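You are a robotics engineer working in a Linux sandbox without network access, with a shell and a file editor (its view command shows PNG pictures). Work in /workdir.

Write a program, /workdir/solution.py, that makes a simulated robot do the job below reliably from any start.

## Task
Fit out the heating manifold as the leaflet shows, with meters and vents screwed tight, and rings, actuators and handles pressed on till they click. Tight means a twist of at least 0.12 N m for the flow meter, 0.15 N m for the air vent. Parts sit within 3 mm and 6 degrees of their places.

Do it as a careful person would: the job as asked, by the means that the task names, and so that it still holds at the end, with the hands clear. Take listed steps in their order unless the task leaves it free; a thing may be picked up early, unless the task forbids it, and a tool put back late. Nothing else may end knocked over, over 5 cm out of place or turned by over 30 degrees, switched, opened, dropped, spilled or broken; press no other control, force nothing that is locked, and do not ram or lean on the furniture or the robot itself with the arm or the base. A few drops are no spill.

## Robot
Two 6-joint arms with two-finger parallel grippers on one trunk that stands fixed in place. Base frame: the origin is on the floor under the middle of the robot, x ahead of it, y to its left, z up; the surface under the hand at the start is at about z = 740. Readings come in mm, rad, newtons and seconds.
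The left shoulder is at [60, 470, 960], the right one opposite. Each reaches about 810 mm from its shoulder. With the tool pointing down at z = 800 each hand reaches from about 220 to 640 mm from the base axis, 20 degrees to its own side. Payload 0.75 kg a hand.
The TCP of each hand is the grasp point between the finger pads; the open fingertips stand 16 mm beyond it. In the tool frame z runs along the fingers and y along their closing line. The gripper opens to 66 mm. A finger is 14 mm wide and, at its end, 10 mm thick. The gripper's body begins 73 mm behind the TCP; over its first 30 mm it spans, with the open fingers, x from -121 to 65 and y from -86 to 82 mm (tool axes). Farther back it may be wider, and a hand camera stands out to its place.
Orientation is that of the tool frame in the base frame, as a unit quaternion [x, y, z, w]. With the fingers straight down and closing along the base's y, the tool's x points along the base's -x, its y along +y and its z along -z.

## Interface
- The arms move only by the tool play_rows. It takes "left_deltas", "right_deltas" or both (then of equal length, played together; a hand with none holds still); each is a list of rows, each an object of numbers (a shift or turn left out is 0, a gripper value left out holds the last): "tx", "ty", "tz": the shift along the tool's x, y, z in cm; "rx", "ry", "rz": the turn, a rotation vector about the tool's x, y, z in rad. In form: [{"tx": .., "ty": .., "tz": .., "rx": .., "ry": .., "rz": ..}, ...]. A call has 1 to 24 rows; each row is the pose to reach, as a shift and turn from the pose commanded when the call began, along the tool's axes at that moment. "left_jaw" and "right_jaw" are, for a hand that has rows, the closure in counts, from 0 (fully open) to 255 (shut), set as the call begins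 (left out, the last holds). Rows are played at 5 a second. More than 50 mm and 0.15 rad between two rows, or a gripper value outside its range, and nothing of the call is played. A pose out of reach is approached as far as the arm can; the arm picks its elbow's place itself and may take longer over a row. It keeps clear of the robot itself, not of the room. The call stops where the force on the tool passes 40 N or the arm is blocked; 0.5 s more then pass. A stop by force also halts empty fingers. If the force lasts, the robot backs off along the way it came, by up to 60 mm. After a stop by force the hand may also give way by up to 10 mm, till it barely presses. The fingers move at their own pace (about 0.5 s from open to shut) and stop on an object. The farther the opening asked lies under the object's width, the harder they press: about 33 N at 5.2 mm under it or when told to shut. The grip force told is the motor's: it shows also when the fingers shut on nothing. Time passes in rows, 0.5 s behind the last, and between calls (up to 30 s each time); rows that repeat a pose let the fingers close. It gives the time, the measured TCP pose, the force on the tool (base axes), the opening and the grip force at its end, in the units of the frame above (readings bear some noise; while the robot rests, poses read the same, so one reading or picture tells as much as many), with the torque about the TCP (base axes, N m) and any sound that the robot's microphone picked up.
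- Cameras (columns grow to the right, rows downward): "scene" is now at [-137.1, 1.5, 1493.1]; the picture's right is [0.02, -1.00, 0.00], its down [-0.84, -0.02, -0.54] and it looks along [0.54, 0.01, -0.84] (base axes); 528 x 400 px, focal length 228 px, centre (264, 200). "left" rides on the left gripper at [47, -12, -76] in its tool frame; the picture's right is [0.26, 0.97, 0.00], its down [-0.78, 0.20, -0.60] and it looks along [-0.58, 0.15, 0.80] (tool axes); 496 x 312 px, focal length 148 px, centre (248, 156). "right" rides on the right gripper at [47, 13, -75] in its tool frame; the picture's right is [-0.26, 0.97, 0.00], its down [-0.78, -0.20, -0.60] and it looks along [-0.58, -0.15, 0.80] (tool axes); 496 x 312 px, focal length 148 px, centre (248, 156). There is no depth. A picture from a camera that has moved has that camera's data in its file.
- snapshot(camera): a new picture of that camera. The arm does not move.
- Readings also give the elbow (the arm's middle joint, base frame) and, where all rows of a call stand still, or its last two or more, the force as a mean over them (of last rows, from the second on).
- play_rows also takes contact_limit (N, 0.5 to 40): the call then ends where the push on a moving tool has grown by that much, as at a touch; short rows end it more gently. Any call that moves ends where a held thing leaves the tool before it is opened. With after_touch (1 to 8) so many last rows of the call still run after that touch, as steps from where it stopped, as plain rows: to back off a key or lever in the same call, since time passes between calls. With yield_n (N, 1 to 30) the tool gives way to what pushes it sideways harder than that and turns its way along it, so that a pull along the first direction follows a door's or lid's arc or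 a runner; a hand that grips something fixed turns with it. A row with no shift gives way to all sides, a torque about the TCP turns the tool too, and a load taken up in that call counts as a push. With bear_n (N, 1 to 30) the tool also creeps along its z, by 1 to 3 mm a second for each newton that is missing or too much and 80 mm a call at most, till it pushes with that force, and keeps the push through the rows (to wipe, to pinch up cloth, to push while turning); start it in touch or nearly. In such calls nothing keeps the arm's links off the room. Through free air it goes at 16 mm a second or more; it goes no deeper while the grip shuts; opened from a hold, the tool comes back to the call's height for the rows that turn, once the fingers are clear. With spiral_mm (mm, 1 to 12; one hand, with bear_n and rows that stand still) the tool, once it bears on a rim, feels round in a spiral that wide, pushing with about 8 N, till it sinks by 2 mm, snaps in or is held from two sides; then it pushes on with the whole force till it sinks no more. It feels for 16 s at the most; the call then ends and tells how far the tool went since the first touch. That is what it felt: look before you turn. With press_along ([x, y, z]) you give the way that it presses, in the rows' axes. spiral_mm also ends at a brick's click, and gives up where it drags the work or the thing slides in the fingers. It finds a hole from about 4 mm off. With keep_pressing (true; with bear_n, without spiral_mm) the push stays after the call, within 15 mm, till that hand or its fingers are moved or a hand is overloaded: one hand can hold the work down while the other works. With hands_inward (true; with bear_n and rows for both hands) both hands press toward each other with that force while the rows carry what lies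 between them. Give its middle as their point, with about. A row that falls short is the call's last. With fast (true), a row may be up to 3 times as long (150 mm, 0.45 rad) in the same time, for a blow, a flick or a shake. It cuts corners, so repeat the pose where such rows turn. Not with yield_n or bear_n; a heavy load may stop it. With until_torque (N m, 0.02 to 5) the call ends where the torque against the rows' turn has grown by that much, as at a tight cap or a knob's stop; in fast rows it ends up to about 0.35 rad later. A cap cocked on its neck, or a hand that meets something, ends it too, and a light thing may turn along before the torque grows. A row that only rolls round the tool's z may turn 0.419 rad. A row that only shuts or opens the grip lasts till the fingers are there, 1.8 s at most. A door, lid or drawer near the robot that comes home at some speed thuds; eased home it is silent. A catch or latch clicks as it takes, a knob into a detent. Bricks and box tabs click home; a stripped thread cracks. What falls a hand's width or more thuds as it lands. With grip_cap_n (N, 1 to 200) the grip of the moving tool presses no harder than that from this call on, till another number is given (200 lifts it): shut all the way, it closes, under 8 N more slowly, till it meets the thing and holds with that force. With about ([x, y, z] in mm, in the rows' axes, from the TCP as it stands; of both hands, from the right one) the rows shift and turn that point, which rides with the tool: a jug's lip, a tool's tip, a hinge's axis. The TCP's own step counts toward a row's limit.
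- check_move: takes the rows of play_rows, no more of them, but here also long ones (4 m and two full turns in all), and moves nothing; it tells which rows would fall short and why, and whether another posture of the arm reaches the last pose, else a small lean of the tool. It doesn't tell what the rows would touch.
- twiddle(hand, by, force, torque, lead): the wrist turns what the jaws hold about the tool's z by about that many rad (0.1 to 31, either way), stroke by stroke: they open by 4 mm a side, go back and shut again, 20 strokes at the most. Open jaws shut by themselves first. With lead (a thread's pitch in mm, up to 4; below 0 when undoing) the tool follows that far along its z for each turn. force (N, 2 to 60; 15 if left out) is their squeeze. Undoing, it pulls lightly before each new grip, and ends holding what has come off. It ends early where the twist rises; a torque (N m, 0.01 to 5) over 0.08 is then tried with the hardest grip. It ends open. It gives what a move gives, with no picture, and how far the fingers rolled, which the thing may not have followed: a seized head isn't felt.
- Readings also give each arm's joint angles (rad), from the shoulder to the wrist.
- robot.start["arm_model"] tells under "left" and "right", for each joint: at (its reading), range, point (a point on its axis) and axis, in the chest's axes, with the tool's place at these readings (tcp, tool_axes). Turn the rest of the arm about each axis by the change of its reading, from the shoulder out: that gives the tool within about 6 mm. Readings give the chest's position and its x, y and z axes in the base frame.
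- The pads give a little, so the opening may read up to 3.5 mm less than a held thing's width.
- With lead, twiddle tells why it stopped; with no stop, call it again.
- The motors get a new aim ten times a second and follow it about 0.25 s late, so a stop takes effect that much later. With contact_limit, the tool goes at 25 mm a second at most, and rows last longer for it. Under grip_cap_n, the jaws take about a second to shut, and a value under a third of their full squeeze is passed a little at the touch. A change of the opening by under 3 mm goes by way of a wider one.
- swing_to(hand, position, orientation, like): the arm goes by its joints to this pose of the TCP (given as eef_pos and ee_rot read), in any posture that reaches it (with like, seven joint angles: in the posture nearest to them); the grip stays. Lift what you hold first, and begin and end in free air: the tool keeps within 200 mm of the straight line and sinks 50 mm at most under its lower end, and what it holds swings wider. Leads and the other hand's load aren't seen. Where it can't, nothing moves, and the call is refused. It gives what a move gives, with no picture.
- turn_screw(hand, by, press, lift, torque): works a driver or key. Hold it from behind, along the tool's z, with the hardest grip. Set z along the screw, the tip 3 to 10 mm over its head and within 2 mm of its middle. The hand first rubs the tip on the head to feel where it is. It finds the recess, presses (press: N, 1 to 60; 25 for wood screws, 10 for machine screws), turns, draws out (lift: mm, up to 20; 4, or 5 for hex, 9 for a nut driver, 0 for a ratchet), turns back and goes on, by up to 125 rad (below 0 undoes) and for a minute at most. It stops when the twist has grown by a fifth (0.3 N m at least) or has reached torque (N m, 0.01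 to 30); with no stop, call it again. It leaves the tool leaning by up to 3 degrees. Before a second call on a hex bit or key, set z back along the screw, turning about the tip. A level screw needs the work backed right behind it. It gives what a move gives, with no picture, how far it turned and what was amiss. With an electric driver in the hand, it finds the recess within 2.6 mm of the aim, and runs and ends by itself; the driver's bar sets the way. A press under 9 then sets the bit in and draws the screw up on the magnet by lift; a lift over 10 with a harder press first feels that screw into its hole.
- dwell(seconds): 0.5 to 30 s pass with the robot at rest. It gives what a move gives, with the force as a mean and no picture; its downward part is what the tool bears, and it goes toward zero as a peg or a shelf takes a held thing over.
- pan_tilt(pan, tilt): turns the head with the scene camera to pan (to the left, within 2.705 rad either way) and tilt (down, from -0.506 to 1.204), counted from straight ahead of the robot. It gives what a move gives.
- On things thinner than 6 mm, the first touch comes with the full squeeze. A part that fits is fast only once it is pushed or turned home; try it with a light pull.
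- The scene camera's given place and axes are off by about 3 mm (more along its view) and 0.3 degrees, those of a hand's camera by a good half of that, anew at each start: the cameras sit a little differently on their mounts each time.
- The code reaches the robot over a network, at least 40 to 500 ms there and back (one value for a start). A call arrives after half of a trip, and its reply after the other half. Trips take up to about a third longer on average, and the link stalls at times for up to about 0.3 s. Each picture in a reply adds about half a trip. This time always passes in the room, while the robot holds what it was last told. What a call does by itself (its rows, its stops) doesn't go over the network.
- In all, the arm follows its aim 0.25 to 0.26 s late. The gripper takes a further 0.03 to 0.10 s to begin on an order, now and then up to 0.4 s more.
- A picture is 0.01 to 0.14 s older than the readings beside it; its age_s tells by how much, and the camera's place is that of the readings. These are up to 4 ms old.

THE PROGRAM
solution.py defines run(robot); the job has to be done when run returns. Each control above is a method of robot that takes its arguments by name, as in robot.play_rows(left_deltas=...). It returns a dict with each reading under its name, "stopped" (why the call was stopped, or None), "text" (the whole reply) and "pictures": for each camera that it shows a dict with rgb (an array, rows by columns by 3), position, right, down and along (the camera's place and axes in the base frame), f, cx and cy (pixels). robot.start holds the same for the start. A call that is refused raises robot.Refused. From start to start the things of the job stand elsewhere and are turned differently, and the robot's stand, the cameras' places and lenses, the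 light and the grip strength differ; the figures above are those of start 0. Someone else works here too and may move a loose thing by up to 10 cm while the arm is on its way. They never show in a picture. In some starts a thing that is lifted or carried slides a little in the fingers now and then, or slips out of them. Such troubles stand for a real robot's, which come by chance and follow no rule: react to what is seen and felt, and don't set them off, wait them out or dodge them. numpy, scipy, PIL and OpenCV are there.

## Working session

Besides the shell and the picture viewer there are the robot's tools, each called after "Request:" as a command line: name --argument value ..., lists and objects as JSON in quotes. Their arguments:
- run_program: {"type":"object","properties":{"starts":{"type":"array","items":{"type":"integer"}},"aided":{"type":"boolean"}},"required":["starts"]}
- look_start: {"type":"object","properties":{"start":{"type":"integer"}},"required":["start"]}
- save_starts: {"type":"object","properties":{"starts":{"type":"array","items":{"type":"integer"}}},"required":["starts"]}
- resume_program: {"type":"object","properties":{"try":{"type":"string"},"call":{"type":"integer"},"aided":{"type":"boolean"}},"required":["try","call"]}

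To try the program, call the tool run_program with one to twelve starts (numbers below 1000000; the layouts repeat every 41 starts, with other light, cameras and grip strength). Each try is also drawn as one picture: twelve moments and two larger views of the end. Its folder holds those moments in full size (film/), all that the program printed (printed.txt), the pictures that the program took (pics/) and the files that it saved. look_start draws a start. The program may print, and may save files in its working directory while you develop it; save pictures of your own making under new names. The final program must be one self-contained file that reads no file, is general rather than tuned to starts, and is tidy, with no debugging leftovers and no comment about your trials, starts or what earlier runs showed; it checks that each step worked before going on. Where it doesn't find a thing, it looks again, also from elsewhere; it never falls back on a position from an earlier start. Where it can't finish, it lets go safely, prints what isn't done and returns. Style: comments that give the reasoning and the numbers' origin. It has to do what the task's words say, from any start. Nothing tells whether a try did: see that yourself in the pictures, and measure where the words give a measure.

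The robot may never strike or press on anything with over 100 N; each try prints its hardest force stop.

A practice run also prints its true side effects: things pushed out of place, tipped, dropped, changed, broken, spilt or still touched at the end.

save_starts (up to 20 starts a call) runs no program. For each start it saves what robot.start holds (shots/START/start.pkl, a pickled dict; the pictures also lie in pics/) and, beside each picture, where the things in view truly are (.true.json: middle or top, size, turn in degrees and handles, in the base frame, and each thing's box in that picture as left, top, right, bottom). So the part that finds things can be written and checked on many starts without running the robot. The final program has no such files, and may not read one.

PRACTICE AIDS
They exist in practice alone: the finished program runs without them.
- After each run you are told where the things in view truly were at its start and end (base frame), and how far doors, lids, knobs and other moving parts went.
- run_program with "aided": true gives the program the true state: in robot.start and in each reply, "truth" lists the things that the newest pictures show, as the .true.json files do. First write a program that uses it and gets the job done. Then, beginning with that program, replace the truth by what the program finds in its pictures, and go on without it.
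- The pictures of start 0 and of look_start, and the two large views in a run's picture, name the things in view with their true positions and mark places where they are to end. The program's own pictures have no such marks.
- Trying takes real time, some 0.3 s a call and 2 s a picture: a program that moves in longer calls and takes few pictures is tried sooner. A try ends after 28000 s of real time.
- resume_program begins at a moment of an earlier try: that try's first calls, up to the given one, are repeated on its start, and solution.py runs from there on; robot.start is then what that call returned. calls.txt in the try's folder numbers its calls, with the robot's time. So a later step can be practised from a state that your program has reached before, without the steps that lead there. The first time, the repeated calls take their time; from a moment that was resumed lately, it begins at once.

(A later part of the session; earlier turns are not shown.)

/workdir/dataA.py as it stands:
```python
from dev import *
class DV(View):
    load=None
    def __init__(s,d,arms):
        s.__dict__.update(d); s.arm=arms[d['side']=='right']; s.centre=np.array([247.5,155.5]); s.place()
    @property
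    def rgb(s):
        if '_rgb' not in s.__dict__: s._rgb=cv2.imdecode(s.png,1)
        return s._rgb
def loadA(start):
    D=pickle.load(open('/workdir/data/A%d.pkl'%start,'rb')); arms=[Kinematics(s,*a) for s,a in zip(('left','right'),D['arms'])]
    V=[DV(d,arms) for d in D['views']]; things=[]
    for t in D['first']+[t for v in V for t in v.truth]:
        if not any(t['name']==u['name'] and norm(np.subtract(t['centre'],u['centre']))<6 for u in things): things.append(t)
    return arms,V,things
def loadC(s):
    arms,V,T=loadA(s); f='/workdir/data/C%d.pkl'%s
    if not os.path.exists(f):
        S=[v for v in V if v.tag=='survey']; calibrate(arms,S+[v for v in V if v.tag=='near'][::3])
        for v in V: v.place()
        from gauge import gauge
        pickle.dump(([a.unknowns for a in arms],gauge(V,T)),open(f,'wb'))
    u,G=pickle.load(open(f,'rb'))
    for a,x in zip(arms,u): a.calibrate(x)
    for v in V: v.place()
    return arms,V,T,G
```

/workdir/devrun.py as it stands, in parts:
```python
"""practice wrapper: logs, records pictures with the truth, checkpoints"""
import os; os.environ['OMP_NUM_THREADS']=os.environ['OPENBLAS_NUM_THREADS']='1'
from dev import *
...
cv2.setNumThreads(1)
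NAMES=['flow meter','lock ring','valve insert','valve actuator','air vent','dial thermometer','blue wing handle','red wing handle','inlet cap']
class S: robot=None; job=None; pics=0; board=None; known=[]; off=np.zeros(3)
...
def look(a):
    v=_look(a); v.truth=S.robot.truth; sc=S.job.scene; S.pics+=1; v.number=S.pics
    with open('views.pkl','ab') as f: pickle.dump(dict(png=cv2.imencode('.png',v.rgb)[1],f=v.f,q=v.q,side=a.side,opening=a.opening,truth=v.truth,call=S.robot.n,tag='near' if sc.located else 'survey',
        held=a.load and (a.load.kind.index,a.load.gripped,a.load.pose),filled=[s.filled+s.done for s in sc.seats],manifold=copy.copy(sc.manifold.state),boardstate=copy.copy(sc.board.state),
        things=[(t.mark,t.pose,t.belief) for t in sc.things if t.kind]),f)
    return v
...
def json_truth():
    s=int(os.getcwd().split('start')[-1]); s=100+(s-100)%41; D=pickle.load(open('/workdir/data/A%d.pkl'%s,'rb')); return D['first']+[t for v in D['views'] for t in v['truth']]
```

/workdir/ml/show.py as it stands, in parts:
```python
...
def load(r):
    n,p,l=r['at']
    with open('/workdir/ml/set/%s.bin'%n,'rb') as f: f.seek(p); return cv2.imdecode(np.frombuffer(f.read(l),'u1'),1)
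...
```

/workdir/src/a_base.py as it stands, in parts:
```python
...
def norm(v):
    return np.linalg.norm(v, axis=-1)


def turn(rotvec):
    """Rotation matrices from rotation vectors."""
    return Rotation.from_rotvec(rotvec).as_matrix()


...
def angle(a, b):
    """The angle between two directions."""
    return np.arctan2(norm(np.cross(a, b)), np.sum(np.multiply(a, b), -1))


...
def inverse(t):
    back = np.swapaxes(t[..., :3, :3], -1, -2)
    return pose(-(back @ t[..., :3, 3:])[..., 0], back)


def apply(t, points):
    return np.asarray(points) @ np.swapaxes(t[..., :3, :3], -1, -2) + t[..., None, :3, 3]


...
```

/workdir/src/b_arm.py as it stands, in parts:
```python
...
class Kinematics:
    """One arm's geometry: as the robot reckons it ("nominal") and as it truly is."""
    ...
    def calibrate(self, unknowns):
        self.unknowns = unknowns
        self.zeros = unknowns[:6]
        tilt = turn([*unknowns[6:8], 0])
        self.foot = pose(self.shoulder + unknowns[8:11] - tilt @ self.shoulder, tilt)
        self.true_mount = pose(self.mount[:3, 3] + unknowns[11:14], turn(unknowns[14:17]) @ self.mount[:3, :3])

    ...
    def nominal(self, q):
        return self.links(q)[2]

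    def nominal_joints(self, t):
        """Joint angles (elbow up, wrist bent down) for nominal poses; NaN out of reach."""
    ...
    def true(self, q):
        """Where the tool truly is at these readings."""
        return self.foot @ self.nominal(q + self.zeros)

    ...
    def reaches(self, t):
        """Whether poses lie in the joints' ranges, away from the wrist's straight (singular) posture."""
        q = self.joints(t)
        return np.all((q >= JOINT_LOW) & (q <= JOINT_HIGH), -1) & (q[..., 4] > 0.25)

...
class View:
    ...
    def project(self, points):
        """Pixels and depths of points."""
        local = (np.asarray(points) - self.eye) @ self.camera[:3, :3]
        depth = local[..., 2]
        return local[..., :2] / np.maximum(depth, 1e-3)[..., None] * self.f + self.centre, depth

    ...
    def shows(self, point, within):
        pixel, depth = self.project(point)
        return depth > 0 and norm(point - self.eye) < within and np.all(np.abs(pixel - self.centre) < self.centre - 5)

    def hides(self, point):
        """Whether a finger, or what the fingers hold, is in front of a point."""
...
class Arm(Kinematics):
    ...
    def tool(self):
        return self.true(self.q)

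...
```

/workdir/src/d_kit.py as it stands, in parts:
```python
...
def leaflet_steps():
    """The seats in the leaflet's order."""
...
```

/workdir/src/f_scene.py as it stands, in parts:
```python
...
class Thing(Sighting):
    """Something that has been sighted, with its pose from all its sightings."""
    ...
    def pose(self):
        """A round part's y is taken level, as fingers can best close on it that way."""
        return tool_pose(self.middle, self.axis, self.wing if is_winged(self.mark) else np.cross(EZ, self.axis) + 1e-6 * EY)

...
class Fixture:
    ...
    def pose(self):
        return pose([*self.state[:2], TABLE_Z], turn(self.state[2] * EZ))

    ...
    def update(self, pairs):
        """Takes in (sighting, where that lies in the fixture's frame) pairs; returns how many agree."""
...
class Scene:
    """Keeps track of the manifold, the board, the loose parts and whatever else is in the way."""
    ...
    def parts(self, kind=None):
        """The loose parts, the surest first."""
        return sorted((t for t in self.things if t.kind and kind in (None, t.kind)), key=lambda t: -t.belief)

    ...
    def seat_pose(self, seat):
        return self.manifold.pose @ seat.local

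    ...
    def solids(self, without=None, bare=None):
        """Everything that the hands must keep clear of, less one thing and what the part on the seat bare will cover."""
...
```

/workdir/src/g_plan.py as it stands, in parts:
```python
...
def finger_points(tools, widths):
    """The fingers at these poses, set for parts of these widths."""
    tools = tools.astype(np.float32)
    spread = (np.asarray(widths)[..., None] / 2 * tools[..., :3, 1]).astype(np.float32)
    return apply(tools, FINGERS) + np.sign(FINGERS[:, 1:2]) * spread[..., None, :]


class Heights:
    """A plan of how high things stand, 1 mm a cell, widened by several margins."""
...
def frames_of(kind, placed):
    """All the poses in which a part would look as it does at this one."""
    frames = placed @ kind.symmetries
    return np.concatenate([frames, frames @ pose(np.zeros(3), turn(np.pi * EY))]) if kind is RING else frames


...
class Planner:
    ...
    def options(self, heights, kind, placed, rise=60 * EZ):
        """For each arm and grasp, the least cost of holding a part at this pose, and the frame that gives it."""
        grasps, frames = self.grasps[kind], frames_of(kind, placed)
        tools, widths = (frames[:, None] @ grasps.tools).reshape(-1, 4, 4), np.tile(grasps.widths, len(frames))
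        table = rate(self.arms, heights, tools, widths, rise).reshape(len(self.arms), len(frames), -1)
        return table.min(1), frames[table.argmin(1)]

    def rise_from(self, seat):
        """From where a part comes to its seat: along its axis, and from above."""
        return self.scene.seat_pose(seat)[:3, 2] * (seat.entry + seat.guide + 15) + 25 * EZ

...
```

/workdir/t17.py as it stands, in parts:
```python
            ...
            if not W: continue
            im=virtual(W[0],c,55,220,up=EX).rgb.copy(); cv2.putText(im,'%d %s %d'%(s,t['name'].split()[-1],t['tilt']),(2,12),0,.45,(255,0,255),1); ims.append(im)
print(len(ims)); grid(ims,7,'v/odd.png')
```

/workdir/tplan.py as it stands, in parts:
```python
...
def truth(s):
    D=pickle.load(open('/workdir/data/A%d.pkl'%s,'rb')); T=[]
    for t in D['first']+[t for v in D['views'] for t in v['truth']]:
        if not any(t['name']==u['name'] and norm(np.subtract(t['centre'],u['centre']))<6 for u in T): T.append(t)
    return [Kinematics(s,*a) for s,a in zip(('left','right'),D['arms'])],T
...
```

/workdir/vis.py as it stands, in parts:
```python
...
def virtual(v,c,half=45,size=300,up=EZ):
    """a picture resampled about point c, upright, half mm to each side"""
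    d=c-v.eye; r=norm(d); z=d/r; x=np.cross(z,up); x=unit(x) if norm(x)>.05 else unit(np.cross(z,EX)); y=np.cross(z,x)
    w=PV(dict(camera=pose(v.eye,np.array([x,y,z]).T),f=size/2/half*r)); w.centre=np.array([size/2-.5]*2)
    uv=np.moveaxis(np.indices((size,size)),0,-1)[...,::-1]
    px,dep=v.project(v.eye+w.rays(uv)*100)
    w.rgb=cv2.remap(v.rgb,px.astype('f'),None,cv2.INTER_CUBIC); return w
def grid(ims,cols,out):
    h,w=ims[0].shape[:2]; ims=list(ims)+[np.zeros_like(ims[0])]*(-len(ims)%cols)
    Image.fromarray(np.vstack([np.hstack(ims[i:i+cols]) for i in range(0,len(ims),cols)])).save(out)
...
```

```bash
cd /workdir; cat > runlib.py <<'EOF'
import os; os.environ['OMP_NUM_THREADS']=os.environ['OPENBLAS_NUM_THREADS']='1'
from dataA import *
from vis import *
from i_job import *
import glob
NAMES=['flow meter','lock ring','valve insert','valve actuator','air vent','dial thermometer','blue wing handle','red wing handle','inlet cap']
def load_run(name):
    p='/workdir/runs/%s/'%name; arms=[Kinematics(s,a[0],a[1]) for s,a in zip(('left','right'),pickle.load(open(p+'cal.pkl','rb')))]
    for a,c in zip(arms,pickle.load(open(p+'cal.pkl','rb'))): a.calibrate(c[2])
    V=[]
    with open(p+'views.pkl','rb') as f:
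        while True:
            try: V.append(DV(pickle.load(f),arms))
            except EOFError: break
    return arms,V
def outline(w,kind,P,col=(255,0,255)):
    for sol in apply(P,kind.solids): cv2.polylines(w.rgb,[cv2.convexHull(np.round(w.project(sol)[0]*16).astype('i'))],True,col,1,cv2.LINE_AA,4)
def text(im,s,y=12): cv2.putText(im,s,(2,y),0,.42,(0,255,255),1); return im
EOF
cat > t30.py <<'EOF'
from runlib import *
arms,V=load_run('025_start124')
for v in V[-12:]:
    print(v.call,v.side,v.manifold*[1,1,57.3],[(t['name'],t['centre'],t['yaw'],t['tilt']) for t in v.truth if t['name'] in('inlet cap',) or t['name'] not in NAMES and 'pack' not in t['name']])
print(V[-1].truth[0]); print({t['name'] for v in V for t in v.truth})
EOF
python t30.py; ls runs/025_start124 runs/025_start124/film; sed -n '1345,1432p' runs/025_start124/calls.log | cut -c1-330 | grep -E "bear|stopped|snapshot" | cut -c1-360
```

```text
1351 left [ 450.61 -293.58  268.34] [('inlet cap', [509.0, -78.0, 819.0], 4.0, 90), ('heating manifold', [451.0, -263.0, 801.0], -92.0, 0), ('manifold leaflet', [739.0, -167.0, 873.0], -90.0, 0)]
1363 left [ 449.99 -293.69  268.57] [('inlet cap', [501.0, -70.0, 866.0], -150.0, 92), ('heating manifold', [451.0, -264.0, 801.0], -92.0, 0), ('manifold leaflet', [739.0, -167.0, 873.0], -90.0, 0)]
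1365 left [ 450.92 -293.72  268.52] [('inlet cap', [503.0, -78.0, 825.0], 163.0, 89), ('heating manifold', [451.0, -264.0, 801.0], -92.0, 0), ('manifold leaflet', [739.0, -167.0, 873.0], -90.0, 0)]
1380 left [ 450.41 -293.77  268.59] [('inlet cap', [466.0, 257.0, 764.0], 164.0, 0), ('inlet cap', [508.0, -112.0, 820.0], 178.0, 90), ('manifold kit board', [452.0, 145.0, 758.0], -90.0, 0), ('heating manifold', [452.0, -264.0, 801.0], -93.0, 0)]
1382 left [ 450.41 -293.77  268.59] [('inlet cap', [466.0, 257.0, 764.0], 164.0, 0), ('manifold kit board', [452.0, 145.0, 758.0], -90.0, 0), ('heating manifold', [452.0, -264.0, 801.0], -93.0, 0)]
1393 left [ 450.41 -293.77  268.59] [('inlet cap', [411.0, -69.0, 861.0], 178.0, 90), ('inlet cap', [508.0, -112.0, 820.0], 178.0, 90), ('heating manifold', [452.0, -264.0, 801.0], -93.0, 0), ('manifold kit board', [452.0, 145.0, 758.0], -90.0, 0), ('manifold leaflet', [739.0, -167.0, 873.0], -90.0, 0)]
1395 left [ 451.04 -294.63  267.87] [('inlet cap', [411.0, -72.0, 860.0], 178.0, 90), ('inlet cap', [508.0, -112.0, 820.0], 178.0, 90), ('heating manifold', [452.0, -264.0, 801.0], -93.0, 0), ('manifold leaflet', [739.0, -167.0, 873.0], -90.0, 0)]
runs/025_start124:
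cal.pkl
calls.log
calls.txt
ck
film
film.png
log.txt
pics
printed.txt
solution.py
views.pkl

runs/025_start124/film:
00_0s.png
01_50s.png
02_129s.png
03_226s.png
04_361s.png
05_553s.png
06_842s.png
07_1043s.png
08_1286s.png
09_1584s.png
10_2168s.png
11_2436s.png
1349 None snapshot {'camera': 'left'}
1351 None snapshot {'camera': 'left'}
1359 2291.9 play_rows {'left_deltas': 2, 'left_jaw': 255, 'bear_n': 12, 'spiral_mm': 4.5, 'press_along': [-0.7517839277902534, -0.007304346030491898, 0.6593690714958702]} 38.2 65.7 [511.6, -82.7, 837.4] [329.6, -496.9, 1058.9] [3.2, 11.8, 4.6] [0.9, -0.1, -0.5] the left tool went since the first touch: [-0.2, -5.6, 4.5] stops so
1363 None snapshot {'camera': 'left'}
1365 None snapshot {'camera': 'left'}
1374 2321.4 play_rows {'left_deltas': 2, 'left_jaw': 255, 'bear_n': 12, 'spiral_mm': 4.5, 'press_along': [-0.7848375997361616, 0.0006701745594942917, 0.619701131922833]} 37.6 65.7 [507.1, -103.1, 831.7] [329.5, -496.9, 1059.2] [-1.1, 8.9, -0.9] [0.3, -0.5, -0.2] left hand out of reach, approached as far as the arm can: row 2 (ro
1380 None snapshot {'camera': 'left'}
1382 None snapshot {'camera': 'left'}
1393 None snapshot {'camera': 'left'}
1395 None snapshot {'camera': 'left'}
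1398 None snapshot {'camera': 'left'}
1404 None snapshot {'camera': 'left'}
1406 None snapshot {'camera': 'left'}
1416 None snapshot {'camera': 'left'}
1418 None snapshot {'camera': 'left'}
1427 2425.9 play_rows {'left_deltas': 2, 'left_jaw': 255, 'bear_n': 12, 'spiral_mm': 4.5, 'press_along': [-0.7450794728367383, -0.003532732321965785, 0.666966340199916]} 37.7 65.7 [416.5, -94.6, 814.0] [329.5, -496.8, 1059.2] [-0.5, 12.4, -3.0] [-0.2, -0.3, -0.8] the left tool went since the first touch: [-0.2, -2.0, 0.4] stops Traceback (most recent call last):
  File "/workdir/t30.py", line 4, in <module>
    print(v.call,v.side,v.manifold*[1,1,57.3],[(t['name'],t['centre'],t['yaw'],t['tilt']) for t in v.truth if t['name'] in('inlet cap',) or t['name'] not in NAMES and 'pack' not in t['name']])
                                                                      ~^^^^^^^
KeyError: 'yaw'
```

```bash
cd /workdir; cat > t31.py <<'EOF'
from runlib import *
for name in sys.argv[1:]:
    arms,V=load_run(name); print('==',name); known=[]; first=True
    for v in V:
        for t in v.truth or []:
            c=np.array(t['centre'],float); m=[u for u in known if u['name']==t['name'] and norm(u['centre']-c)<(3 if t['name'] in NAMES else 4)]
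            if not m:
                known.append(dict(t,centre=c))
                if v.tag=='near':
                    held=v.held and NAMES[v.held[0]]==t['name'] and norm(c-v.tool[:3,3])<50
                    mine=[P for k,P,b in v.things if NAMES[k]==t['name'] and norm(P[:3,3]-c)<14]
                    loc=apply(inverse(pose([*v.manifold[:2],740],turn(v.manifold[2]*EZ))),[c])[0]
                    seat=any(NAMES[s.kind.index]==t['name'] and norm(loc-s.middle)<14 for s in leaflet_steps())
                    if not held and not mine and not seat: print(v.call,v.side,t['name'],c,t.get('yaw'),t.get('tilt'),'tool',v.tool[:3,3].round(),'prev',[u['centre'] for u in known[:-1] if u['name']==t['name'] and norm(u['centre']-c)<130][:3])
EOF
python t31.py $(ls runs | grep ^025) | cut -c1-220
```

```text
== 025_start104
141 right brown site box right front ear [323. 612. 741.] None None tool [304.  97. 873.] prev []
== 025_start107
438 left brown site box front wall [371. 730. 741.] None None tool [374. 445. 871.] prev []
438 left brown site box right lid wing [621. 622. 741.] None None tool [374. 445. 871.] prev []
440 left brown site box lid [619. 730. 741.] None None tool [513. 444. 874.] prev []
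446 left brown site box tuck flap [698. 730. 741.] None None tool [651. 447. 872.] prev []
446 left box leaflet [836. 730. 873.] -90.0 0 tool [651. 447. 872.] prev []
888 left brown site box left lid wing [621. 838. 741.] None None tool [652. 447. 876.] prev []
== 025_start108
== 025_start110
== 025_start118
146 left brown site box right lid wing [571. 622. 741.] None None tool [603. 267. 875.] prev []
608 right brown site box right front ear [323. 612. 741.] None None tool [399. -39. 874.] prev []
1053 left brown site box lid [569. 730. 741.] None None tool [604. 310. 873.] prev []
1053 left brown site box tuck flap [648. 730. 741.] None None tool [604. 310. 873.] prev []
1136 left box leaflet [786. 730. 873.] -90.0 0 tool [605. 430. 872.] prev []
== 025_start120
156 right brown site box right front ear [373. 612. 741.] None None tool [ 554. -340.  934.] prev []
450 right brown site box right lid wing [621. 622. 741.] None None tool [404. -31. 860.] prev []
== 025_start124
480 right brown site box right front ear [323. 662. 741.] None None tool [344. -54. 797.] prev []
1250 left brown site box lid [569. 780. 741.] None None tool [399. 428. 868.] prev []
1250 left brown site box tuck flap [648. 780. 741.] None None tool [399. 428. 868.] prev []
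1323 left brown site box back wall [487. 780. 741.] None None tool [463. 485. 875.] prev []
1325 left brown site box left front ear [323. 898. 741.] None None tool [321. 483. 876.] prev []
1327 left box leaflet [786. 780. 873.] -90.0 0 tool [601. 486. 876.] prev []
1327 left brown site box left lid wing [571. 888. 741.] None None tool [601. 486. 876.] prev []
1363 left heating manifold [ 451. -264.  801.] -92.0 0 tool [498. -61. 874.] prev [array([ 452., -260.,  801.])]
== 025_start125
```

```bash
cd /workdir; cat > t32.py <<'EOF'
from runlib import *
N=[3,3,3,3,2,2,1,1,2]
def dup(V,first=[]):
    known=[dict(t,call=0) for t in first]
    for v in V:
        for t in v.truth or []:
            if not any(u['name']==t['name'] and norm(np.subtract(u['centre'],t['centre']))<3 for u in known): known.append(dict(t,call=getattr(v,'call',-1),tool=v.tool[:3,3].round().tolist()))
    for n,c in list(zip(NAMES,N))+[('heating manifold',1),('manifold kit board',1),('manifold leaflet',1)]:
        m=[u for u in known if u['name']==n]
        if len(m)>c: print('   ',n,[(u['call'],u['centre'],u.get('tilt')) for u in m])
for name in sys.argv[1:]:
    arms,V=load_run(name); print('==',name); dup([v for v in V if v.tag=='survey'])
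for s in range(100,126):
    D=pickle.load(open('/workdir/data/A%d.pkl'%s,'rb')); arms,V,T=loadA(s); print(s,end=' '); dup(V,D['first'])
EOF
python t32.py $(ls runs | grep ^025) | cut -c1-320; cat runs/025_start107/printed.txt | head
```

```text
== 025_start104
== 025_start107
== 025_start108
== 025_start110
== 025_start118
== 025_start120
== 025_start124
== 025_start125
100 101 102 103 104 105 106 107 108 109 110 111 112 113 114 115 116 117 118 119 120 121 122     valve actuator [(0, [607.0, 233.0, 766.0], 0), (0, [561.0, 123.0, 780.0], 0), (0, [445.0, 306.0, 766.0], 0), (-1, [664.0, 200.0, 766.0], 0)]
123 124 125 
```

```bash
cd /workdir; cat >> runlib.py <<'EOF'
class Off(Job):
    def __init__(s,name,call):
        p='/workdir/runs/%s/ck/'%name; n=max(int(f[:-4]) for f in os.listdir(p) if int(f[:-4])<=call); st=pickle.load(open(p+'%d.pkl'%n,'rb')); s.call=n
        sc=s.scene=Scene(); s.arms=[]
        for side,(sh,m,u,c,k,j,pk) in zip(('left','right'),st['arms']): a=Kinematics(side,sh,m); a.calibrate(u); a.side,a.q,a.load,a.opening=side,c,None,66; a.tool=a.true(c); s.arms.append(a)
        for t,(f,d) in zip(sc.seats,st['seats']): t.filled,t.done=f,d
        for f,(x,w) in zip((sc.manifold,sc.board),st['fix']): f.state,f.weight=x,w
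        sc.table_edge=st['edge']
        for d in st['things']: t=Thing.__new__(Thing); t.__dict__.update(d); t.scene=sc; t.kind=KINDS[t.mark] if t.mark<PORT else None; sc.things.append(t)
        s.planner=Planner(sc,s.arms)
def plan_image(sc,c,th=None,half=75,size=300):
    H=Heights(sc.solids(without=th)); k=(np.array(c[:2])-H.CORNER).astype(int); im=np.clip((H.plans[0][k[0]-half:k[0]+half,k[1]-half:k[1]+half]/10-740)*2.5+40,0,255).astype('u1'); im=cv2.cvtColor(cv2.resize(im,(size,size),interpolation=0),cv2.COLOR_GRAY2RGB)
    if th:
        for sol in apply(th.pose,th.kind.solids): cv2.polylines(im,[cv2.convexHull(np.round((sol[:,:2]-c[:2]+half)[:,::-1]*size/2/half).astype('i'))],True,(255,0,255),1)
    return im[::-1,::-1].copy()
def near_views(V,c,n,lo=0,hi=1e9):
    W=[v for v in V if lo<=v.call<=hi and v.shows(c,400) and not v.hides(c)]
    return sorted(W,key=lambda v:norm(v.eye-c))[:n]
EOF
cat > t33.py <<'EOF'
from runlib import *
ims=[]
for name,call,kind in(('025_start107',400,RING),('025_start118',1040,BLUE_HANDLE)):
    J=Off(name,call); arms,V=load_run(name); sc=J.scene
    for th in sc.parts(kind):
        print(name,th.middle,th.axis,th.wing,th.belief,'local',th.middle-sc.board.pose[:3,3],[(t['centre'],t['yaw'],t['tilt']) for v in near_views(V,th.middle,1) for t in v.truth if t['name']==NAMES[kind.index]])
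        print([(t.kind and t.kind.name,t.middle.round().tolist(),round(angle(t.axis,EZ)/DEG)) for t in sc.things if norm(t.middle-th.middle)<90])
        ims.append(plan_image(sc,th.middle,th))
        for v in near_views(V,th.middle,8,hi=call+200)[::3]:
            w=virtual(v,th.middle,75,300,up=EX); outline(w,kind,th.pose); ims.append(w.rgb)
grid(ims,4,'v/a.png')
EOF
python t33.py; cat ml/d1.log
```

```text
025_start107 [684.   201.2  746.69] [0. 0. 1.] [0. 1. 0.] 4.0 local [178.64  97.98   6.69] [([549.0, -344.0, 868.0], -149.0, 0), ([681.0, 192.0, 746.0], 154.0, 0), ([549.0, -394.0, 868.0], 127.0, 0)]
[('lock ring', [684.0, 201.0, 747.0], 0), ('inlet cap', [685.0, 140.0, 750.0], 0)]
025_start118 [ 558.41 -107.76  751.15] [0. 0. 1.] [-0.19 -0.98 -0.  ] 4.0 local [ 103.46 -199.44   11.15] [([556.0, -105.0, 750.0], 77.0, 0)]
[('blue handle', [558.0, -108.0, 751.0], 0)]
17840 pictures
252601 weights
1000 81 heat 3.261 fp 2.183 |R 38.8% 4.15 14.3 30.1 |S 50.1% 4.46 15.3 44.8 |M 68.5% 4.84 17.1 0.0  VAL heat 2.150 fp 3.008 |R 5.7% 3.25 11.4 22.7 |S 12.8% 3.72 11.9 40.9 |M 39.6% 4.05 15.6 0.0
```

View /workdir/v/a.png

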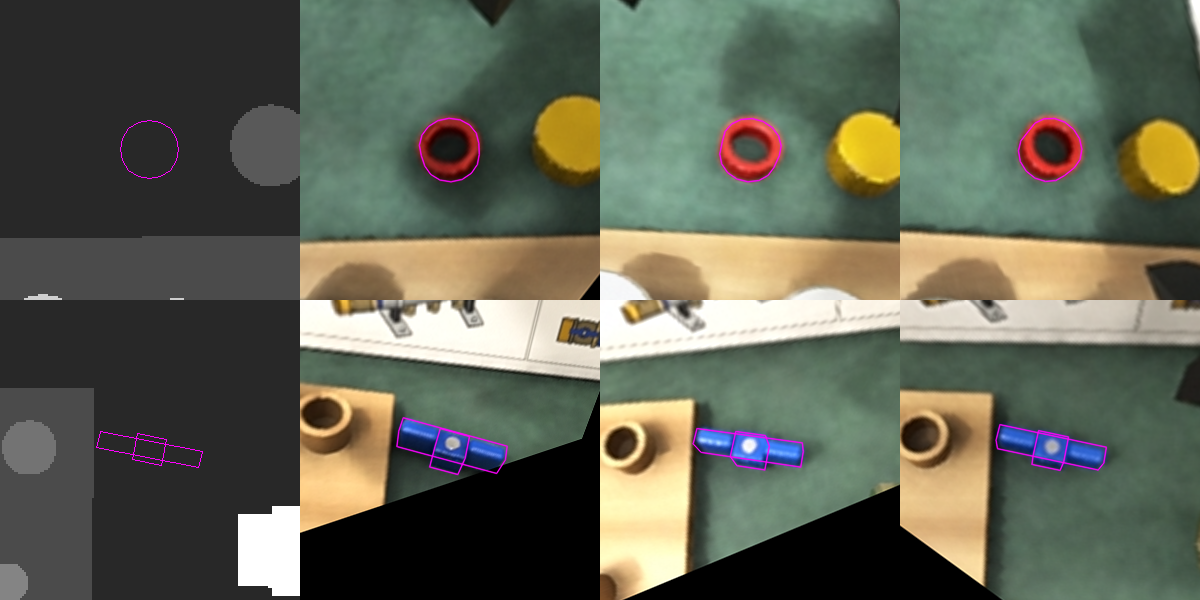

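```bash
cd /workdir; cat >> runlib.py <<'EOF'
def why(P,sc,kind,placed,rise=60*EZ,**k):
    H=Heights(sc.solids(**k)); g=P.grasps[kind]; F=frames_of(kind,placed); T=(F[:,None]@g.tools).reshape(-1,4,4); W=np.tile(g.widths,len(F))
    m=(-T[:,2,2]>np.cos(58*DEG))&(np.abs(T[:,2,1])<.7); r=np.any([a.reaches(T) for a in P.arms],0)&m; b=H.gap(apply(T,BODY),3)>6; f=H.gap(finger_points(T,W),0)>1.2
    c=P.options(H,kind,placed,rise)[0]
    return 'lean %d reach %d body %d fingers %d reach+body %d reach+fingers %d all %d best %s n %s'%(m.sum(),r.sum(),(m&b).sum(),(m&f).sum(),(r&b).sum(),(r&f).sum(),(r&b&f).sum(),c.min(1),np.isfinite(c).sum(1))
EOF
cat > t34.py <<'EOF'
from runlib import *
for name,call,kind in(('025_start107',400,RING),('025_start118',1040,BLUE_HANDLE)):
    J=Off(name,call); sc=J.scene; th=sc.parts(kind)[0]; seat=[s for s in sc.seats if not s.done][0]
    print(name,'take',why(J.planner,sc,kind,th.pose,without=th)); print('   fit',why(J.planner,sc,kind,sc.seat_pose(seat),J.planner.rise_from(seat),without=th,bare=seat))
    print([(t.mark,t.middle.round().tolist(),t.axis.round(2).tolist(),t.belief) for t in sc.things if not t.kind])
    g=J.planner.grasps[kind]; print(len(g.costs),sorted({round(angle(t[:3,2],-EZ)/DEG) for t in g.tools}))
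    grid([plan_image(sc,np.array([500,-50,0]),th,380,760)],1,'v/a%d.png'%kind.index)
grid([np.array(Image.open('v/a%d.png'%k))[:500] for k in(1,6)],2,'v/a.png')
EOF
python t34.py
```

```text
025_start107 take lean 7524 reach 849 body 2560 fingers 1094 reach+body 0 reach+fingers 47 all 0 best [inf inf] n [0 0]
   fit lean 7524 reach 5226 body 6012 fingers 4732 reach+body 4115 reach+fingers 3175 all 3038 best [ inf 0.03] n [  0 209]
[(16, [666.0, 85.0, 741.0], [0.12, -0.99, 0.1], 4.0), (15, [466.0, 446.0, 751.0], [0.0, 0.0, 1.0], 4.0), (15, [575.0, 449.0, 748.0], [0.0, 0.0, 1.0], 4.0)]
369 [0, 8, 16, 24, 32, 40, 48, 56, 64, 72, 80, 88, 96, 104, 112, 120, 128, 136, 144]
025_start118 take lean 1486 reach 656 body 191 fingers 192 reach+body 0 reach+fingers 36 all 0 best [inf inf] n [0 0]
   fit lean 1486 reach 1462 body 1132 fingers 474 reach+body 1132 reach+fingers 474 all 418 best [2.04 0.04] n [ 16 302]
[(15, [414.0, 436.0, 752.0], [0.0, 0.0, 1.0], 4.0), (15, [526.0, 438.0, 747.0], [0.0, 0.0, 1.0], 4.0), (16, [617.0, 106.0, 740.0], [0.18, -0.98, -0.03], 4.0)]
1913 [0, 8, 16, 24, 32, 40, 48, 56, 64, 72, 80, 88, 96, 104, 112, 120, 128, 136, 144]
```

View /workdir/v/a.png

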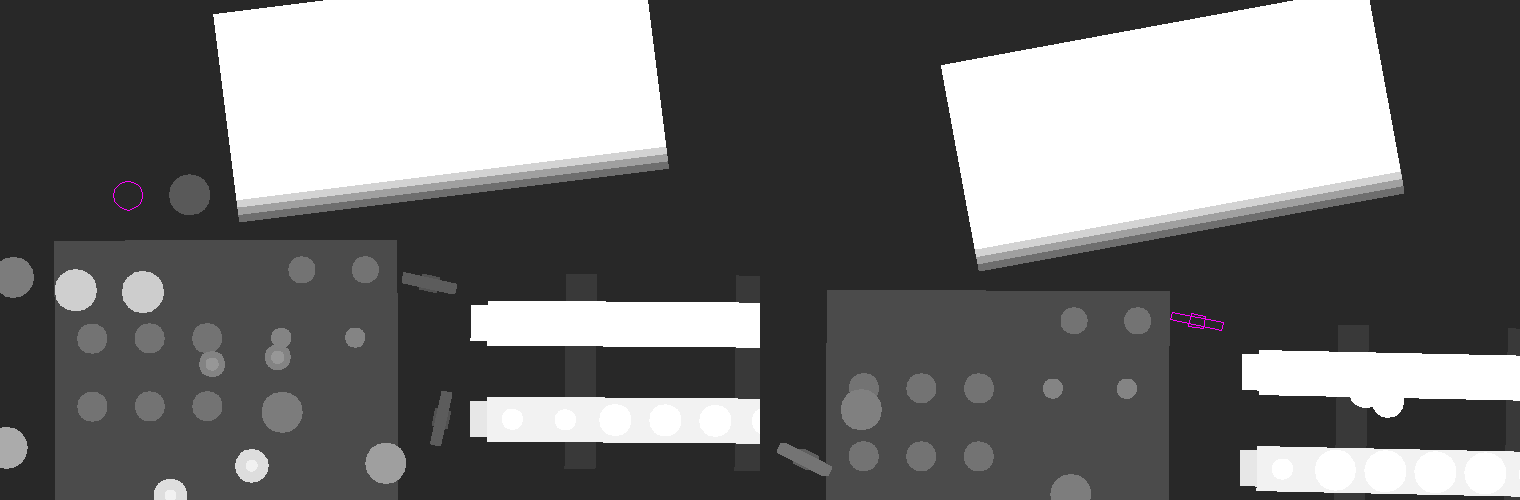

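```bash
cd /workdir; for r in 78,82 938,943 1075,1080 1088,1093 1158,1165; do sed -n ${r}p runs/025_start124/calls.log | grep -v snapshot | sed -e "s/play_rows//; s/_deltas//; s/'//g" | cut -c1-250; echo; done; cat > t35.py <<'EOF'
from runlib import *
arms,V=load_run('025_start124'); ims=[]
for call,k in((81,0),(942,4),(1079,5),(1163,6)):
    W=[v for v in V if v.call<call][-2:]+[v for v in V if v.call>call][:1]
    for v in W:
        m,P,b=min([t for t in W[2].things if t[0]==k],key=lambda t:norm(t[1][:3,3]-W[1].tool[:3,3])); tr=min([t for t in v.truth if t['name']==NAMES[k]],key=lambda t:norm(t['centre']-P[:3,3]))
        w=virtual(v,P[:3,3],55,260,up=EX); outline(w,KINDS[k],P); ims.append(text(w.rgb,'%d %s %d'%(v.call,np.round(tr['centre']-P[:3,3],1),tr['tilt'])))
    print(call,P[:3,3],W[1].tool[:3,2],W[1].tool[:3,1])
grid(ims,6,'v/a.png')
import tplan
print([[ (t['yaw'],(np.subtract(t['centre'],[b for b in T if b['name']=='manifold kit board'][0]['centre'])[:2]).tolist()) for t in T if t['name']=='manifold leaflet'][0] for T in [tplan.truth(s)[1] for s in range(100,126)]])
EOF
python t35.py
```

```text
78 156.4  {right: 7, right_jaw: 0} 65.9 66.1 [326.5, 499.1, 1061.9] [295.1, 149.7, 844.5] [0.6, -0.2, 0.6] [-0.6, -1.7, 0.4] 
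80 158.0  {right: 3, right_jaw: 147} 65.9 28.0 [326.5, 499.1, 1062.0] [294.1, 149.5, 843.5] [0.2, 0.1, 0.8] [2.1, 6.0, -0.5] 
81 160.0  {right: 7, right_jaw: 147} 65.9 28.0 [326.5, 499.1, 1062.0] [293.9, 149.8, 809.2] [0.2, 0.3, -0.1] [0.4, 0.9, 1.0] 
82 161.6  {right: 5, right_jaw: 147} 65.9 28.0 [326.5, 499.1, 1062.0] [294.1, 149.4, 856.5] [-0.1, 0.2, 0.1] [-0.4, -1.3, -0.8] 

938 1568.1  {right: 3, right_jaw: 83} 56.7 45.2 [324.2, 493.8, 1061.3] [549.7, -41.2, 837.5] [-0.2, -0.3, 0.0] [-5.2, -3.6, 0.9] 
939 1569.2  {right: 3, right_jaw: 83} 56.7 45.2 [324.2, 493.8, 1061.3] [548.5, -45.0, 829.6] [0.7, -0.3, 0.6] [0.5, 1.8, 0.3] 
940 1570.4  {right: 3, right_jaw: 83} 56.7 45.2 [324.2, 493.8, 1061.3] [549.8, -45.7, 831.0] [-0.7, -0.4, -1.4] [0.9, -0.3, -0.8] 
941 1571.6  {right: 3, right_jaw: 83} 56.7 45.2 [324.2, 493.8, 1061.3] [551.4, -43.6, 838.0] [0.5, 0.6, 0.0] [-1.8, -1.0, -1.1] 
942 1573.6  {right: 7, right_jaw: 83} 56.7 45.2 [324.2, 493.8, 1061.3] [550.5, -43.7, 808.1] [-0.1, 0.3, -0.4] [0.1, 0.7, 1.2] 
943 1575.2  {right: 5, right_jaw: 83} 56.7 45.2 [324.2, 493.8, 1061.3] [549.9, -43.8, 857.2] [-0.2, 0.5, -0.3] [-0.7, -0.1, -1.5] 

1075 1776.1  {left: 3, left_jaw: 54} 51.8 51.6 [535.5, 258.6, 808.3] [328.6, -496.8, 1059.4] [-0.2, -0.2, 0.6] [1.5, 0.5, 0.6] 
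1076 1777.3  {left: 3, left_jaw: 54} 51.8 51.6 [536.9, 261.7, 809.3] [328.5, -496.8, 1059.4] [-2.4, 2.2, 1.2] [1.8, -0.1, 0.9] 
1077 1778.5  {left: 3, left_jaw: 54} 51.8 51.6 [538.5, 260.8, 809.9] [328.5, -496.8, 1059.4] [1.0, -0.4, 0.1] [0.6, 0.8, 0.6] 
1078 1779.7  {left: 3, left_jaw: 54} 51.8 51.6 [539.0, 260.7, 810.4] [328.4, -496.9, 1059.4] [-2.4, 0.9, -0.4] [1.6, 0.0, 1.4] 
1079 1781.2  {left: 5, left_jaw: 54} 51.8 51.6 [537.3, 257.6, 792.0] [328.4, -496.9, 1059.3] [-1.2, 1.4, 0.4] [1.3, 0.4, 1.5] 
1080 1783.1  {left: 6, left_jaw: 54} 51.8 51.6 [533.5, 257.1, 853.1] [328.3, -496.8, 1059.3] [-0.5, -0.2, -1.7] [1.9, 0.2, 0.4] 

1088 1791.8  {left: 3, left_jaw: 54} 51.4 51.6 [536.8, 259.3, 811.8] [328.0, -496.9, 1059.3] [-1.9, 1.1, -0.4] [1.4, 0.1, -0.3] 
1089 1793.0  {left: 3, left_jaw: 54} 51.4 51.6 [538.9, 258.7, 813.7] [328.0, -496.9, 1059.3] [-1.0, 0.8, 1.0] [1.1, 0.0, 0.3] 
1090 1794.2  {left: 3, left_jaw: 54} 51.4 51.6 [540.3, 258.7, 812.8] [328.0, -496.9, 1059.4] [0.1, -0.3, 0.2] [1.2, 0.0, 0.2] 
1091 1795.4  {left: 3, left_jaw: 54} 51.4 51.6 [539.1, 260.0, 813.5] [328.0, -497.0, 1059.4] [-1.7, 0.9, 0.8] [1.5, 0.2, -0.8] 
1092 1797.2  {left: 6, left_jaw: 54} 51.4 51.6 [538.0, 256.5, 791.9] [327.9, -497.0, 1059.4] [0.2, -1.2, 1.8] [1.0, 0.3, 0.2] 
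1093 1799.0  {left: 6, left_jaw: 54} 51.4 51.6 [533.5, 255.8, 854.5] [327.9, -497.0, 1059.4] [1.2, -0.2, -2.1] [1.2, 0.5, -0.2] 

1158 1918.8  {left: 12, left_jaw: 0} 66.0 51.6 [378.0, 388.2, 783.9] [327.5, -497.4, 1060.0] [-0.5, -0.2, 2.0] [-0.7, -0.2, -0.3] 
1160 1920.1  {left: 3, left_jaw: 151} 26.9 51.6 [376.7, 386.9, 783.9] [327.5, -497.4, 1060.0] [0.8, -0.4, 1.0] [-0.5, 0.6, 0.3] 
1161 1921.9  {left: 6, left_jaw: 151} 26.9 51.6 [376.8, 387.9, 762.3] [327.5, -497.4, 1060.0] [-5.7, 0.7, 33.8] [0.4, 0.4, 0.4] 
1162 1923.1  {left: 3, left_jaw: 151} 26.9 51.6 [376.8, 388.0, 762.3] [327.5, -497.4, 1060.0] [-5.9, 0.9, 33.7] [-0.3, 0.0, 0.8] 
1163 1924.2  {left: 3, left_jaw: 151} 26.9 51.6 [376.7, 387.9, 762.7] [327.5, -497.4, 1060.0] [-1.9, -1.1, 10.8] [0.0, 0.0, 0.2] stops so far: 1, the hardest at 45 N stopped in row 3 (left hand): the force on the tool passed its limit at 45 N (the re
1164 1925.0 swing_to {hand: left} 26.9 51.6 [376.3, 387.9, 761.9] [327.5, -497.4, 1060.0] [-0.6, 0.3, -2.6] [-0.2, -0.7, 0.0] stops so far: 1, the hardest at 45 N
1165 1927.1  {left: 8, left_jaw: 151} 26.9 51.6 [380.0, 386.7, 866.7] [327.5, -497.4, 1060.0] [0.0, 0.3, -2.0] [-0.2, -0.3, -0.5] stops so far: 1, the hardest at 45 N

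81 [294.52 155.18 776.06] [ 0.14  0.38 -0.91] [-0.94  0.35  0.  ]
942 [552.68 -40.23 773.71] [ 0.35  0.21 -0.91] [-0.5   0.86  0.  ]
1079 [545.08 267.59 770.99] [ 0.26  0.7  -0.67] [-0.94  0.34 -0.  ]
1163 [382.33 376.31 750.49] [ 0.65 -0.37 -0.67] [-0.49 -0.87 -0.  ]
[(-95.0, [271.0, -280.0]), (-89.0, [296.0, -278.0]), (-93.0, [306.0, -230.0]), (-91.0, [265.0, -193.0]), (-97.0, [284.0, -180.0]), (-90.0, [254.0, -227.0]), (-88.0, [310.0, -318.0]), (-88.0, [268.0, -221.0]), (-96.0, [280.0, -307.0]), (-96.0, [277.0, -323.0]), (-88.0, [278.0, -336.0]), (-80.0, [287.0, -227.0]), (-85.0, [300.0, -229.0]), (-88.0, [266.0, -275.0]), (-92.0, [264.0, -222.0]), (-87.0, [294.0, -211.0]), (-84.0, [274.0, -253.0]), (-92.0, [253.0, -201.0]), (-88.0, [265.0, -194.0]), (-89.0, [290.0, -188.0]), (-95.0, [285.0, -236.0]), (-91.0, [310.0, -200.0]), (-92.0, [310.0, -233.0]), (-85.0, [299.0, -251.0]), (-90.0, [287.0, -312.0]), (-84.0, [279.0, -228.0])]
```

View /workdir/v/a.png

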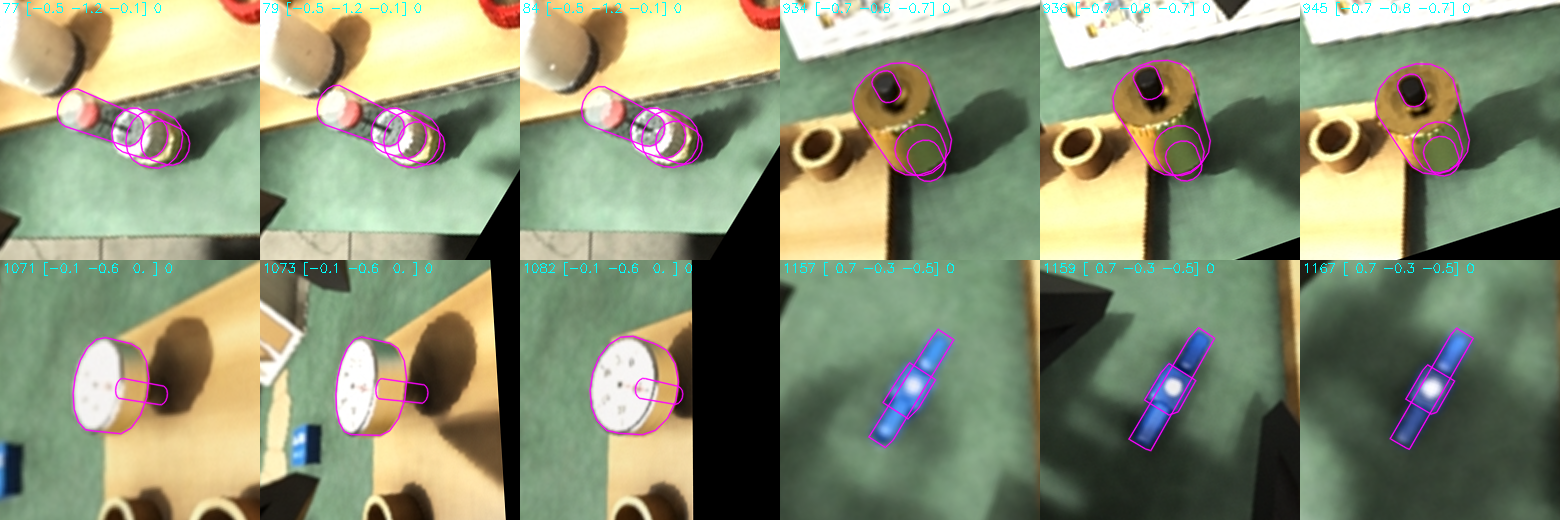

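```bash
cd /workdir; sed -n '1159,1163p' runs/025_start124/calls.txt | cut -c1-400; cat > t36.py <<'EOF'
from runlib import *
arms,V=load_run('025_start124'); v=[v for v in V if v.call==1159][0]; a=arms[0]; N=a.nominal(v.q); print(N[:3,3],v.tool[:3,3],v.tool[:3,:3])
q=a.nominal_joints(pose([376.8,387.9,762.3],N[:3,:3])); T=a.true(q); print(T[:3,3],T[2,:3])
P=apply(T,BODY); i=np.argsort(P[:,2])[:6]; print(np.c_[BODY[i],P[i]]); print(finger_points(T[None],27)[0][:,2].min())
for z in(-73,-80,-90,-103): print(z,apply(T,[[-121,0,z]]))
print([(t['name'],t['centre'],t.get('size')) for t in v.truth if t['name'] not in NAMES])
EOF
python t36.py
```

```text
1159 1918.8 s snapshot
1160 1920.1 s play_rows
1161 1921.9 s play_rows
1162 1923.1 s play_rows
1163 1924.2 s play_rows
[378.15 388.27 784.34] [376.61 380.97 784.73] [[ 0.58 -0.49  0.65]
 [-0.33 -0.87 -0.37]
 [ 0.74 -0.   -0.67]]
[375.21 380.3  762.79] [ 0.75 -0.   -0.67]
[[-103.     24.    -95.    242.05  428.23  749.33]
 [-103.      0.    -95.    253.89  449.11  749.36]
 [-103.    -24.    -95.    265.72  469.98  749.39]
 [-121.     24.   -116.    217.99  441.87  749.91]
 [-121.      0.   -116.    229.83  462.74  749.95]
 [-121.    -24.   -116.    241.67  483.62  749.98]]
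746.8749
-73 [[257.73 446.97 721.28]]
-80 [[253.19 449.54 725.95]]
-90 [[246.7  453.21 732.61]]
-103 [[238.27 457.98 741.28]]
[('clip pack', [412.0, 490.0, 749.0], [70.0, 45.0, 18.0]), ('olive pack', [522.0, 490.0, 749.0], [60.0, 42.0, 18.0])]
```

```bash
cd /workdir; cat > t37.py <<'EOF'
from runlib import *
arms,V,T,G=loadC(116)
for t in T:
    if t['name'] in NAMES and t['tilt']>8: print(t)
print([t for v in V[40:60] for t in v.truth if t['name']=='flow meter' and t['tilt']>8][:3])
EOF
python t37.py; ls shots | head -3; ls start0/pics; cat ml/d1.log | tail -3; cat ml/render.py | head -42 | cut -c1-330
```

```text
{'name': 'valve insert', 'centre': [664.0, 187.0, 751.0], 'size': [23.0, 23.0, 31.0], 'yaw': 70.0, 'tilt': 81, 'foot_top_z': [734.0, 768.0]}
{'name': 'inlet cap', 'centre': [519.0, -142.0, 757.0], 'size': [38.0, 38.0, 20.0], 'yaw': -172.0, 'tilt': 25, 'foot_top_z': [739.0, 776.0]}
{'name': 'flow meter', 'centre': [531.0, -31.0, 764.0], 'size': [27.0, 23.0, 72.0], 'yaw': 80.0, 'tilt': 95, 'foot_top_z': [744.0, 784.0]}
{'name': 'flow meter', 'centre': [541.0, -66.0, 764.0], 'size': [27.0, 23.0, 72.0], 'yaw': -74.0, 'tilt': 95, 'foot_top_z': [744.0, 784.0]}
[{'name': 'flow meter', 'centre': [531.0, -31.0, 764.0], 'size': [27.0, 23.0, 72.0], 'yaw': 80.0, 'tilt': 95, 'foot_top_z': [744.0, 784.0]}, {'name': 'flow meter', 'centre': [541.0, -66.0, 764.0], 'size': [27.0, 23.0, 72.0], 'yaw': -74.0, 'tilt': 95, 'foot_top_z': [744.0, 784.0]}, {'name': 'flow meter', 'centre': [531.0, -31.0, 764.0], 'size': [27.0, 23.0, 72.0], 'yaw': 80.0, 'tilt': 95, 'foot_top_z': [744.0, 784.0]}]
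0
1
10
000_left.json
000_left.png
000_right.json
000_right.png
000_scene.json
000_scene.png
1000 81 heat 3.261 fp 2.183 |R 38.8% 4.15 14.3 30.1 |S 50.1% 4.46 15.3 44.8 |M 68.5% 4.84 17.1 0.0  VAL heat 2.150 fp 3.008 |R 5.7% 3.25 11.4 22.7 |S 12.8% 3.72 11.9 40.9 |M 39.6% 4.05 15.6 0.0
2000 176 heat 2.171 fp 2.282 |R 10.9% 3.31 11.8 23.0 |S 19.4% 3.57 13.2 38.9 |M 37.0% 4.18 15.3 0.0  VAL heat 1.531 fp 1.910 |R 3.5% 2.94 12.0 18.5 |S 8.5% 3.29 11.6 38.4 |M 32.6% 3.86 14.1 0.0
3000 262 heat 1.920 fp 2.090 |R 9.5% 3.13 11.1 20.5 |S 14.9% 3.42 12.4 37.3 |M 26.6% 3.98 14.9 0.0  VAL heat 1.531 fp 2.146 |R 5.3% 2.79 10.3 16.8 |S 6.4% 3.24 11.8 37.9 |M 15.0% 3.57 15.1 0.0
"""dev only: sphere-traced parts for training pictures"""
import sys; sys.path.insert(0,'/workdir')
from dataA import *
F32=np.float32
NAMES=['flow meter','lock ring','valve insert','valve actuator','air vent','dial thermometer','blue wing handle','red wing handle','inlet cap','port','well','stem','inlet','plug','sleeve','pack','corner']
K={n:i for i,n in enumerate(NAMES)}
LEN={0:72,1:13,2:31,3:52.5,4:67,5:34,6:21,7:21,8:20}
PROF={0:[(0,0),(8.6,0),(9.5,1),(9.5,13.5),(11.5,13.5),(11.5,21),(9.75,21),(9.75,36),(7,36),(7,69.5),(5,72),(0,72)],
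1:[(10.3,0),(13.5,0),(14.5,1),(14.5,12),(13.5,13),(10.3,13)],
2:[(0,0),(8.6,0),(9.3,.8),(9.3,13.5),(11.4,13.5),(11.4,22.3),(10.7,23),(5,23),(5,26),(1.5,26),(1.5,31),(0,31)],
3:[(15,0),(19.2,0),(19.2,10),(19.5,10),(19.5,46),(19,48.5),(17,50),(8,51),(8,52.5),(0,52.5),(0,30),(12,30),(12,10),(15,10)],
4:[(4,0),(7.2,0),(7.75,.8),(7.75,12.5),(9.5,12.5),(9.5,19),(11,19),(14.75,23),(14.75,52.5),(15.5,52.5),(15.5,58),(14.5,59),(4.25,60),(4.25,66.3),(3.6,67),(0,67),(0,6),(4,6)],
5:[(0,0),(3.3,0),(4.25,1.2),(4.25,21),(6,21),(6,22),(19,22),(19,33.3),(18.3,34),(0,34)],
8:[(17,0),(19,0),(19,18.8),(17.8,20),(0,20),(0,17),(17,17)],
'sl':[(10.5,0),(13.5,0),(13.5,16),(10.5,16)],'sm':[(9,0),(12,0),(12,16),(9,16)],'ss':[(5.5,0),(8.5,0),(8.5,23),(5.5,23)],
'vp':[(0,0),(13,0),(13,18),(16.5,18),(16.5,24),(14.5,24),(14.5,34),(10,34),(10,20),(0,20)],'mp':[(0,0),(13.5,0),(13.5,34),(10,34),(10,20),(0,20)],
'ap':[(0,0),(12,0),(12,34),(8,34),(8,20),(0,20)],'we':[(0,0),(9,0),(9,42),(5,42),(5,20),(0,20)],'st':[(0,0),(9,0),(9,32),(4,32),(4,41),(0,41)],
'bar':[(0,0),(16.5,0),(16.5,17),(21,17),(20,24),(20,70),(19.5,70),(19.5,324),(0,324)]}
HEX={0:(13.5,21),4:(12.5,19)}
PP=8.; _S={}
def table(k):
    if k not in _S:
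        p=np.array(PROF[k],float); L=p[:,1].max(); R=p[:,0].max(); pp=PP if L<100 else 2.; z,r=np.indices((int((L+16)*pp),int((R+8)*pp)))/pp; z=z-8; d=np.full(z.shape,99.); ins=np.zeros(z.shape,bool)
        for a,b in zip(p,np.roll(p,-1,0)):
            e=b-a
            if e[1]: ins^=((a[1]>z+1e-4)!=(b[1]>z+1e-4))&(r+1e-4<a[0]+(z-a[1])*e[0]/e[1])
            if a[0] or b[0]: t=np.clip(((r-a[0])*e[0]+(z-a[1])*e[1])/(e@e),0,1); d=np.minimum(d,np.hypot(r-a[0]-t*e[0],z-a[1]-t*e[1]))
        _S[k]=(cv2.GaussianBlur(np.where(ins,-d,d).astype(F32),(0,0),1.5)-F32(.1),L,R+(2 if k in HEX else 0),pp)
    return _S[k]
def rbox(x,y,z,h,r):
    a,b,c=np.abs(x)-(h[0]-r),np.abs(y)-(h[1]-r),np.abs(z)-(h[2]-r)
    return np.sqrt(np.maximum(a,0)**2+np.maximum(b,0)**2+np.maximum(c,0)**2)+np.minimum(np.maximum(a,np.maximum(b,c)),0)-r
def size(k): return (21,27) if k in (6,7) else table(k)[1:3]
def sdf(k,x,y,z):
    """z from the foot"""
    if k in (6,7):
        d=np.minimum(rbox(x,y,z-8.5,(7.5,6.5,8.5),1.),rbox(np.abs(x)-16.5,y,z-14,(9.5,4,7),2.2))
        return np.maximum(d,-rbox(x,y,z,(4.6,3.2,9),.3))
    d,L,R,pp=table(k); r=np.sqrt(x*x+y*y)
    if k in HEX:
        ax,ay=np.abs(x),np.abs(y); r=np.where((z>HEX[k][0]-.2)&(z<HEX[k][1]+.2),np.maximum(ay,F32(.866)*ax+F32(.5)*ay),r)
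    n=len(r); m=-n%512
```

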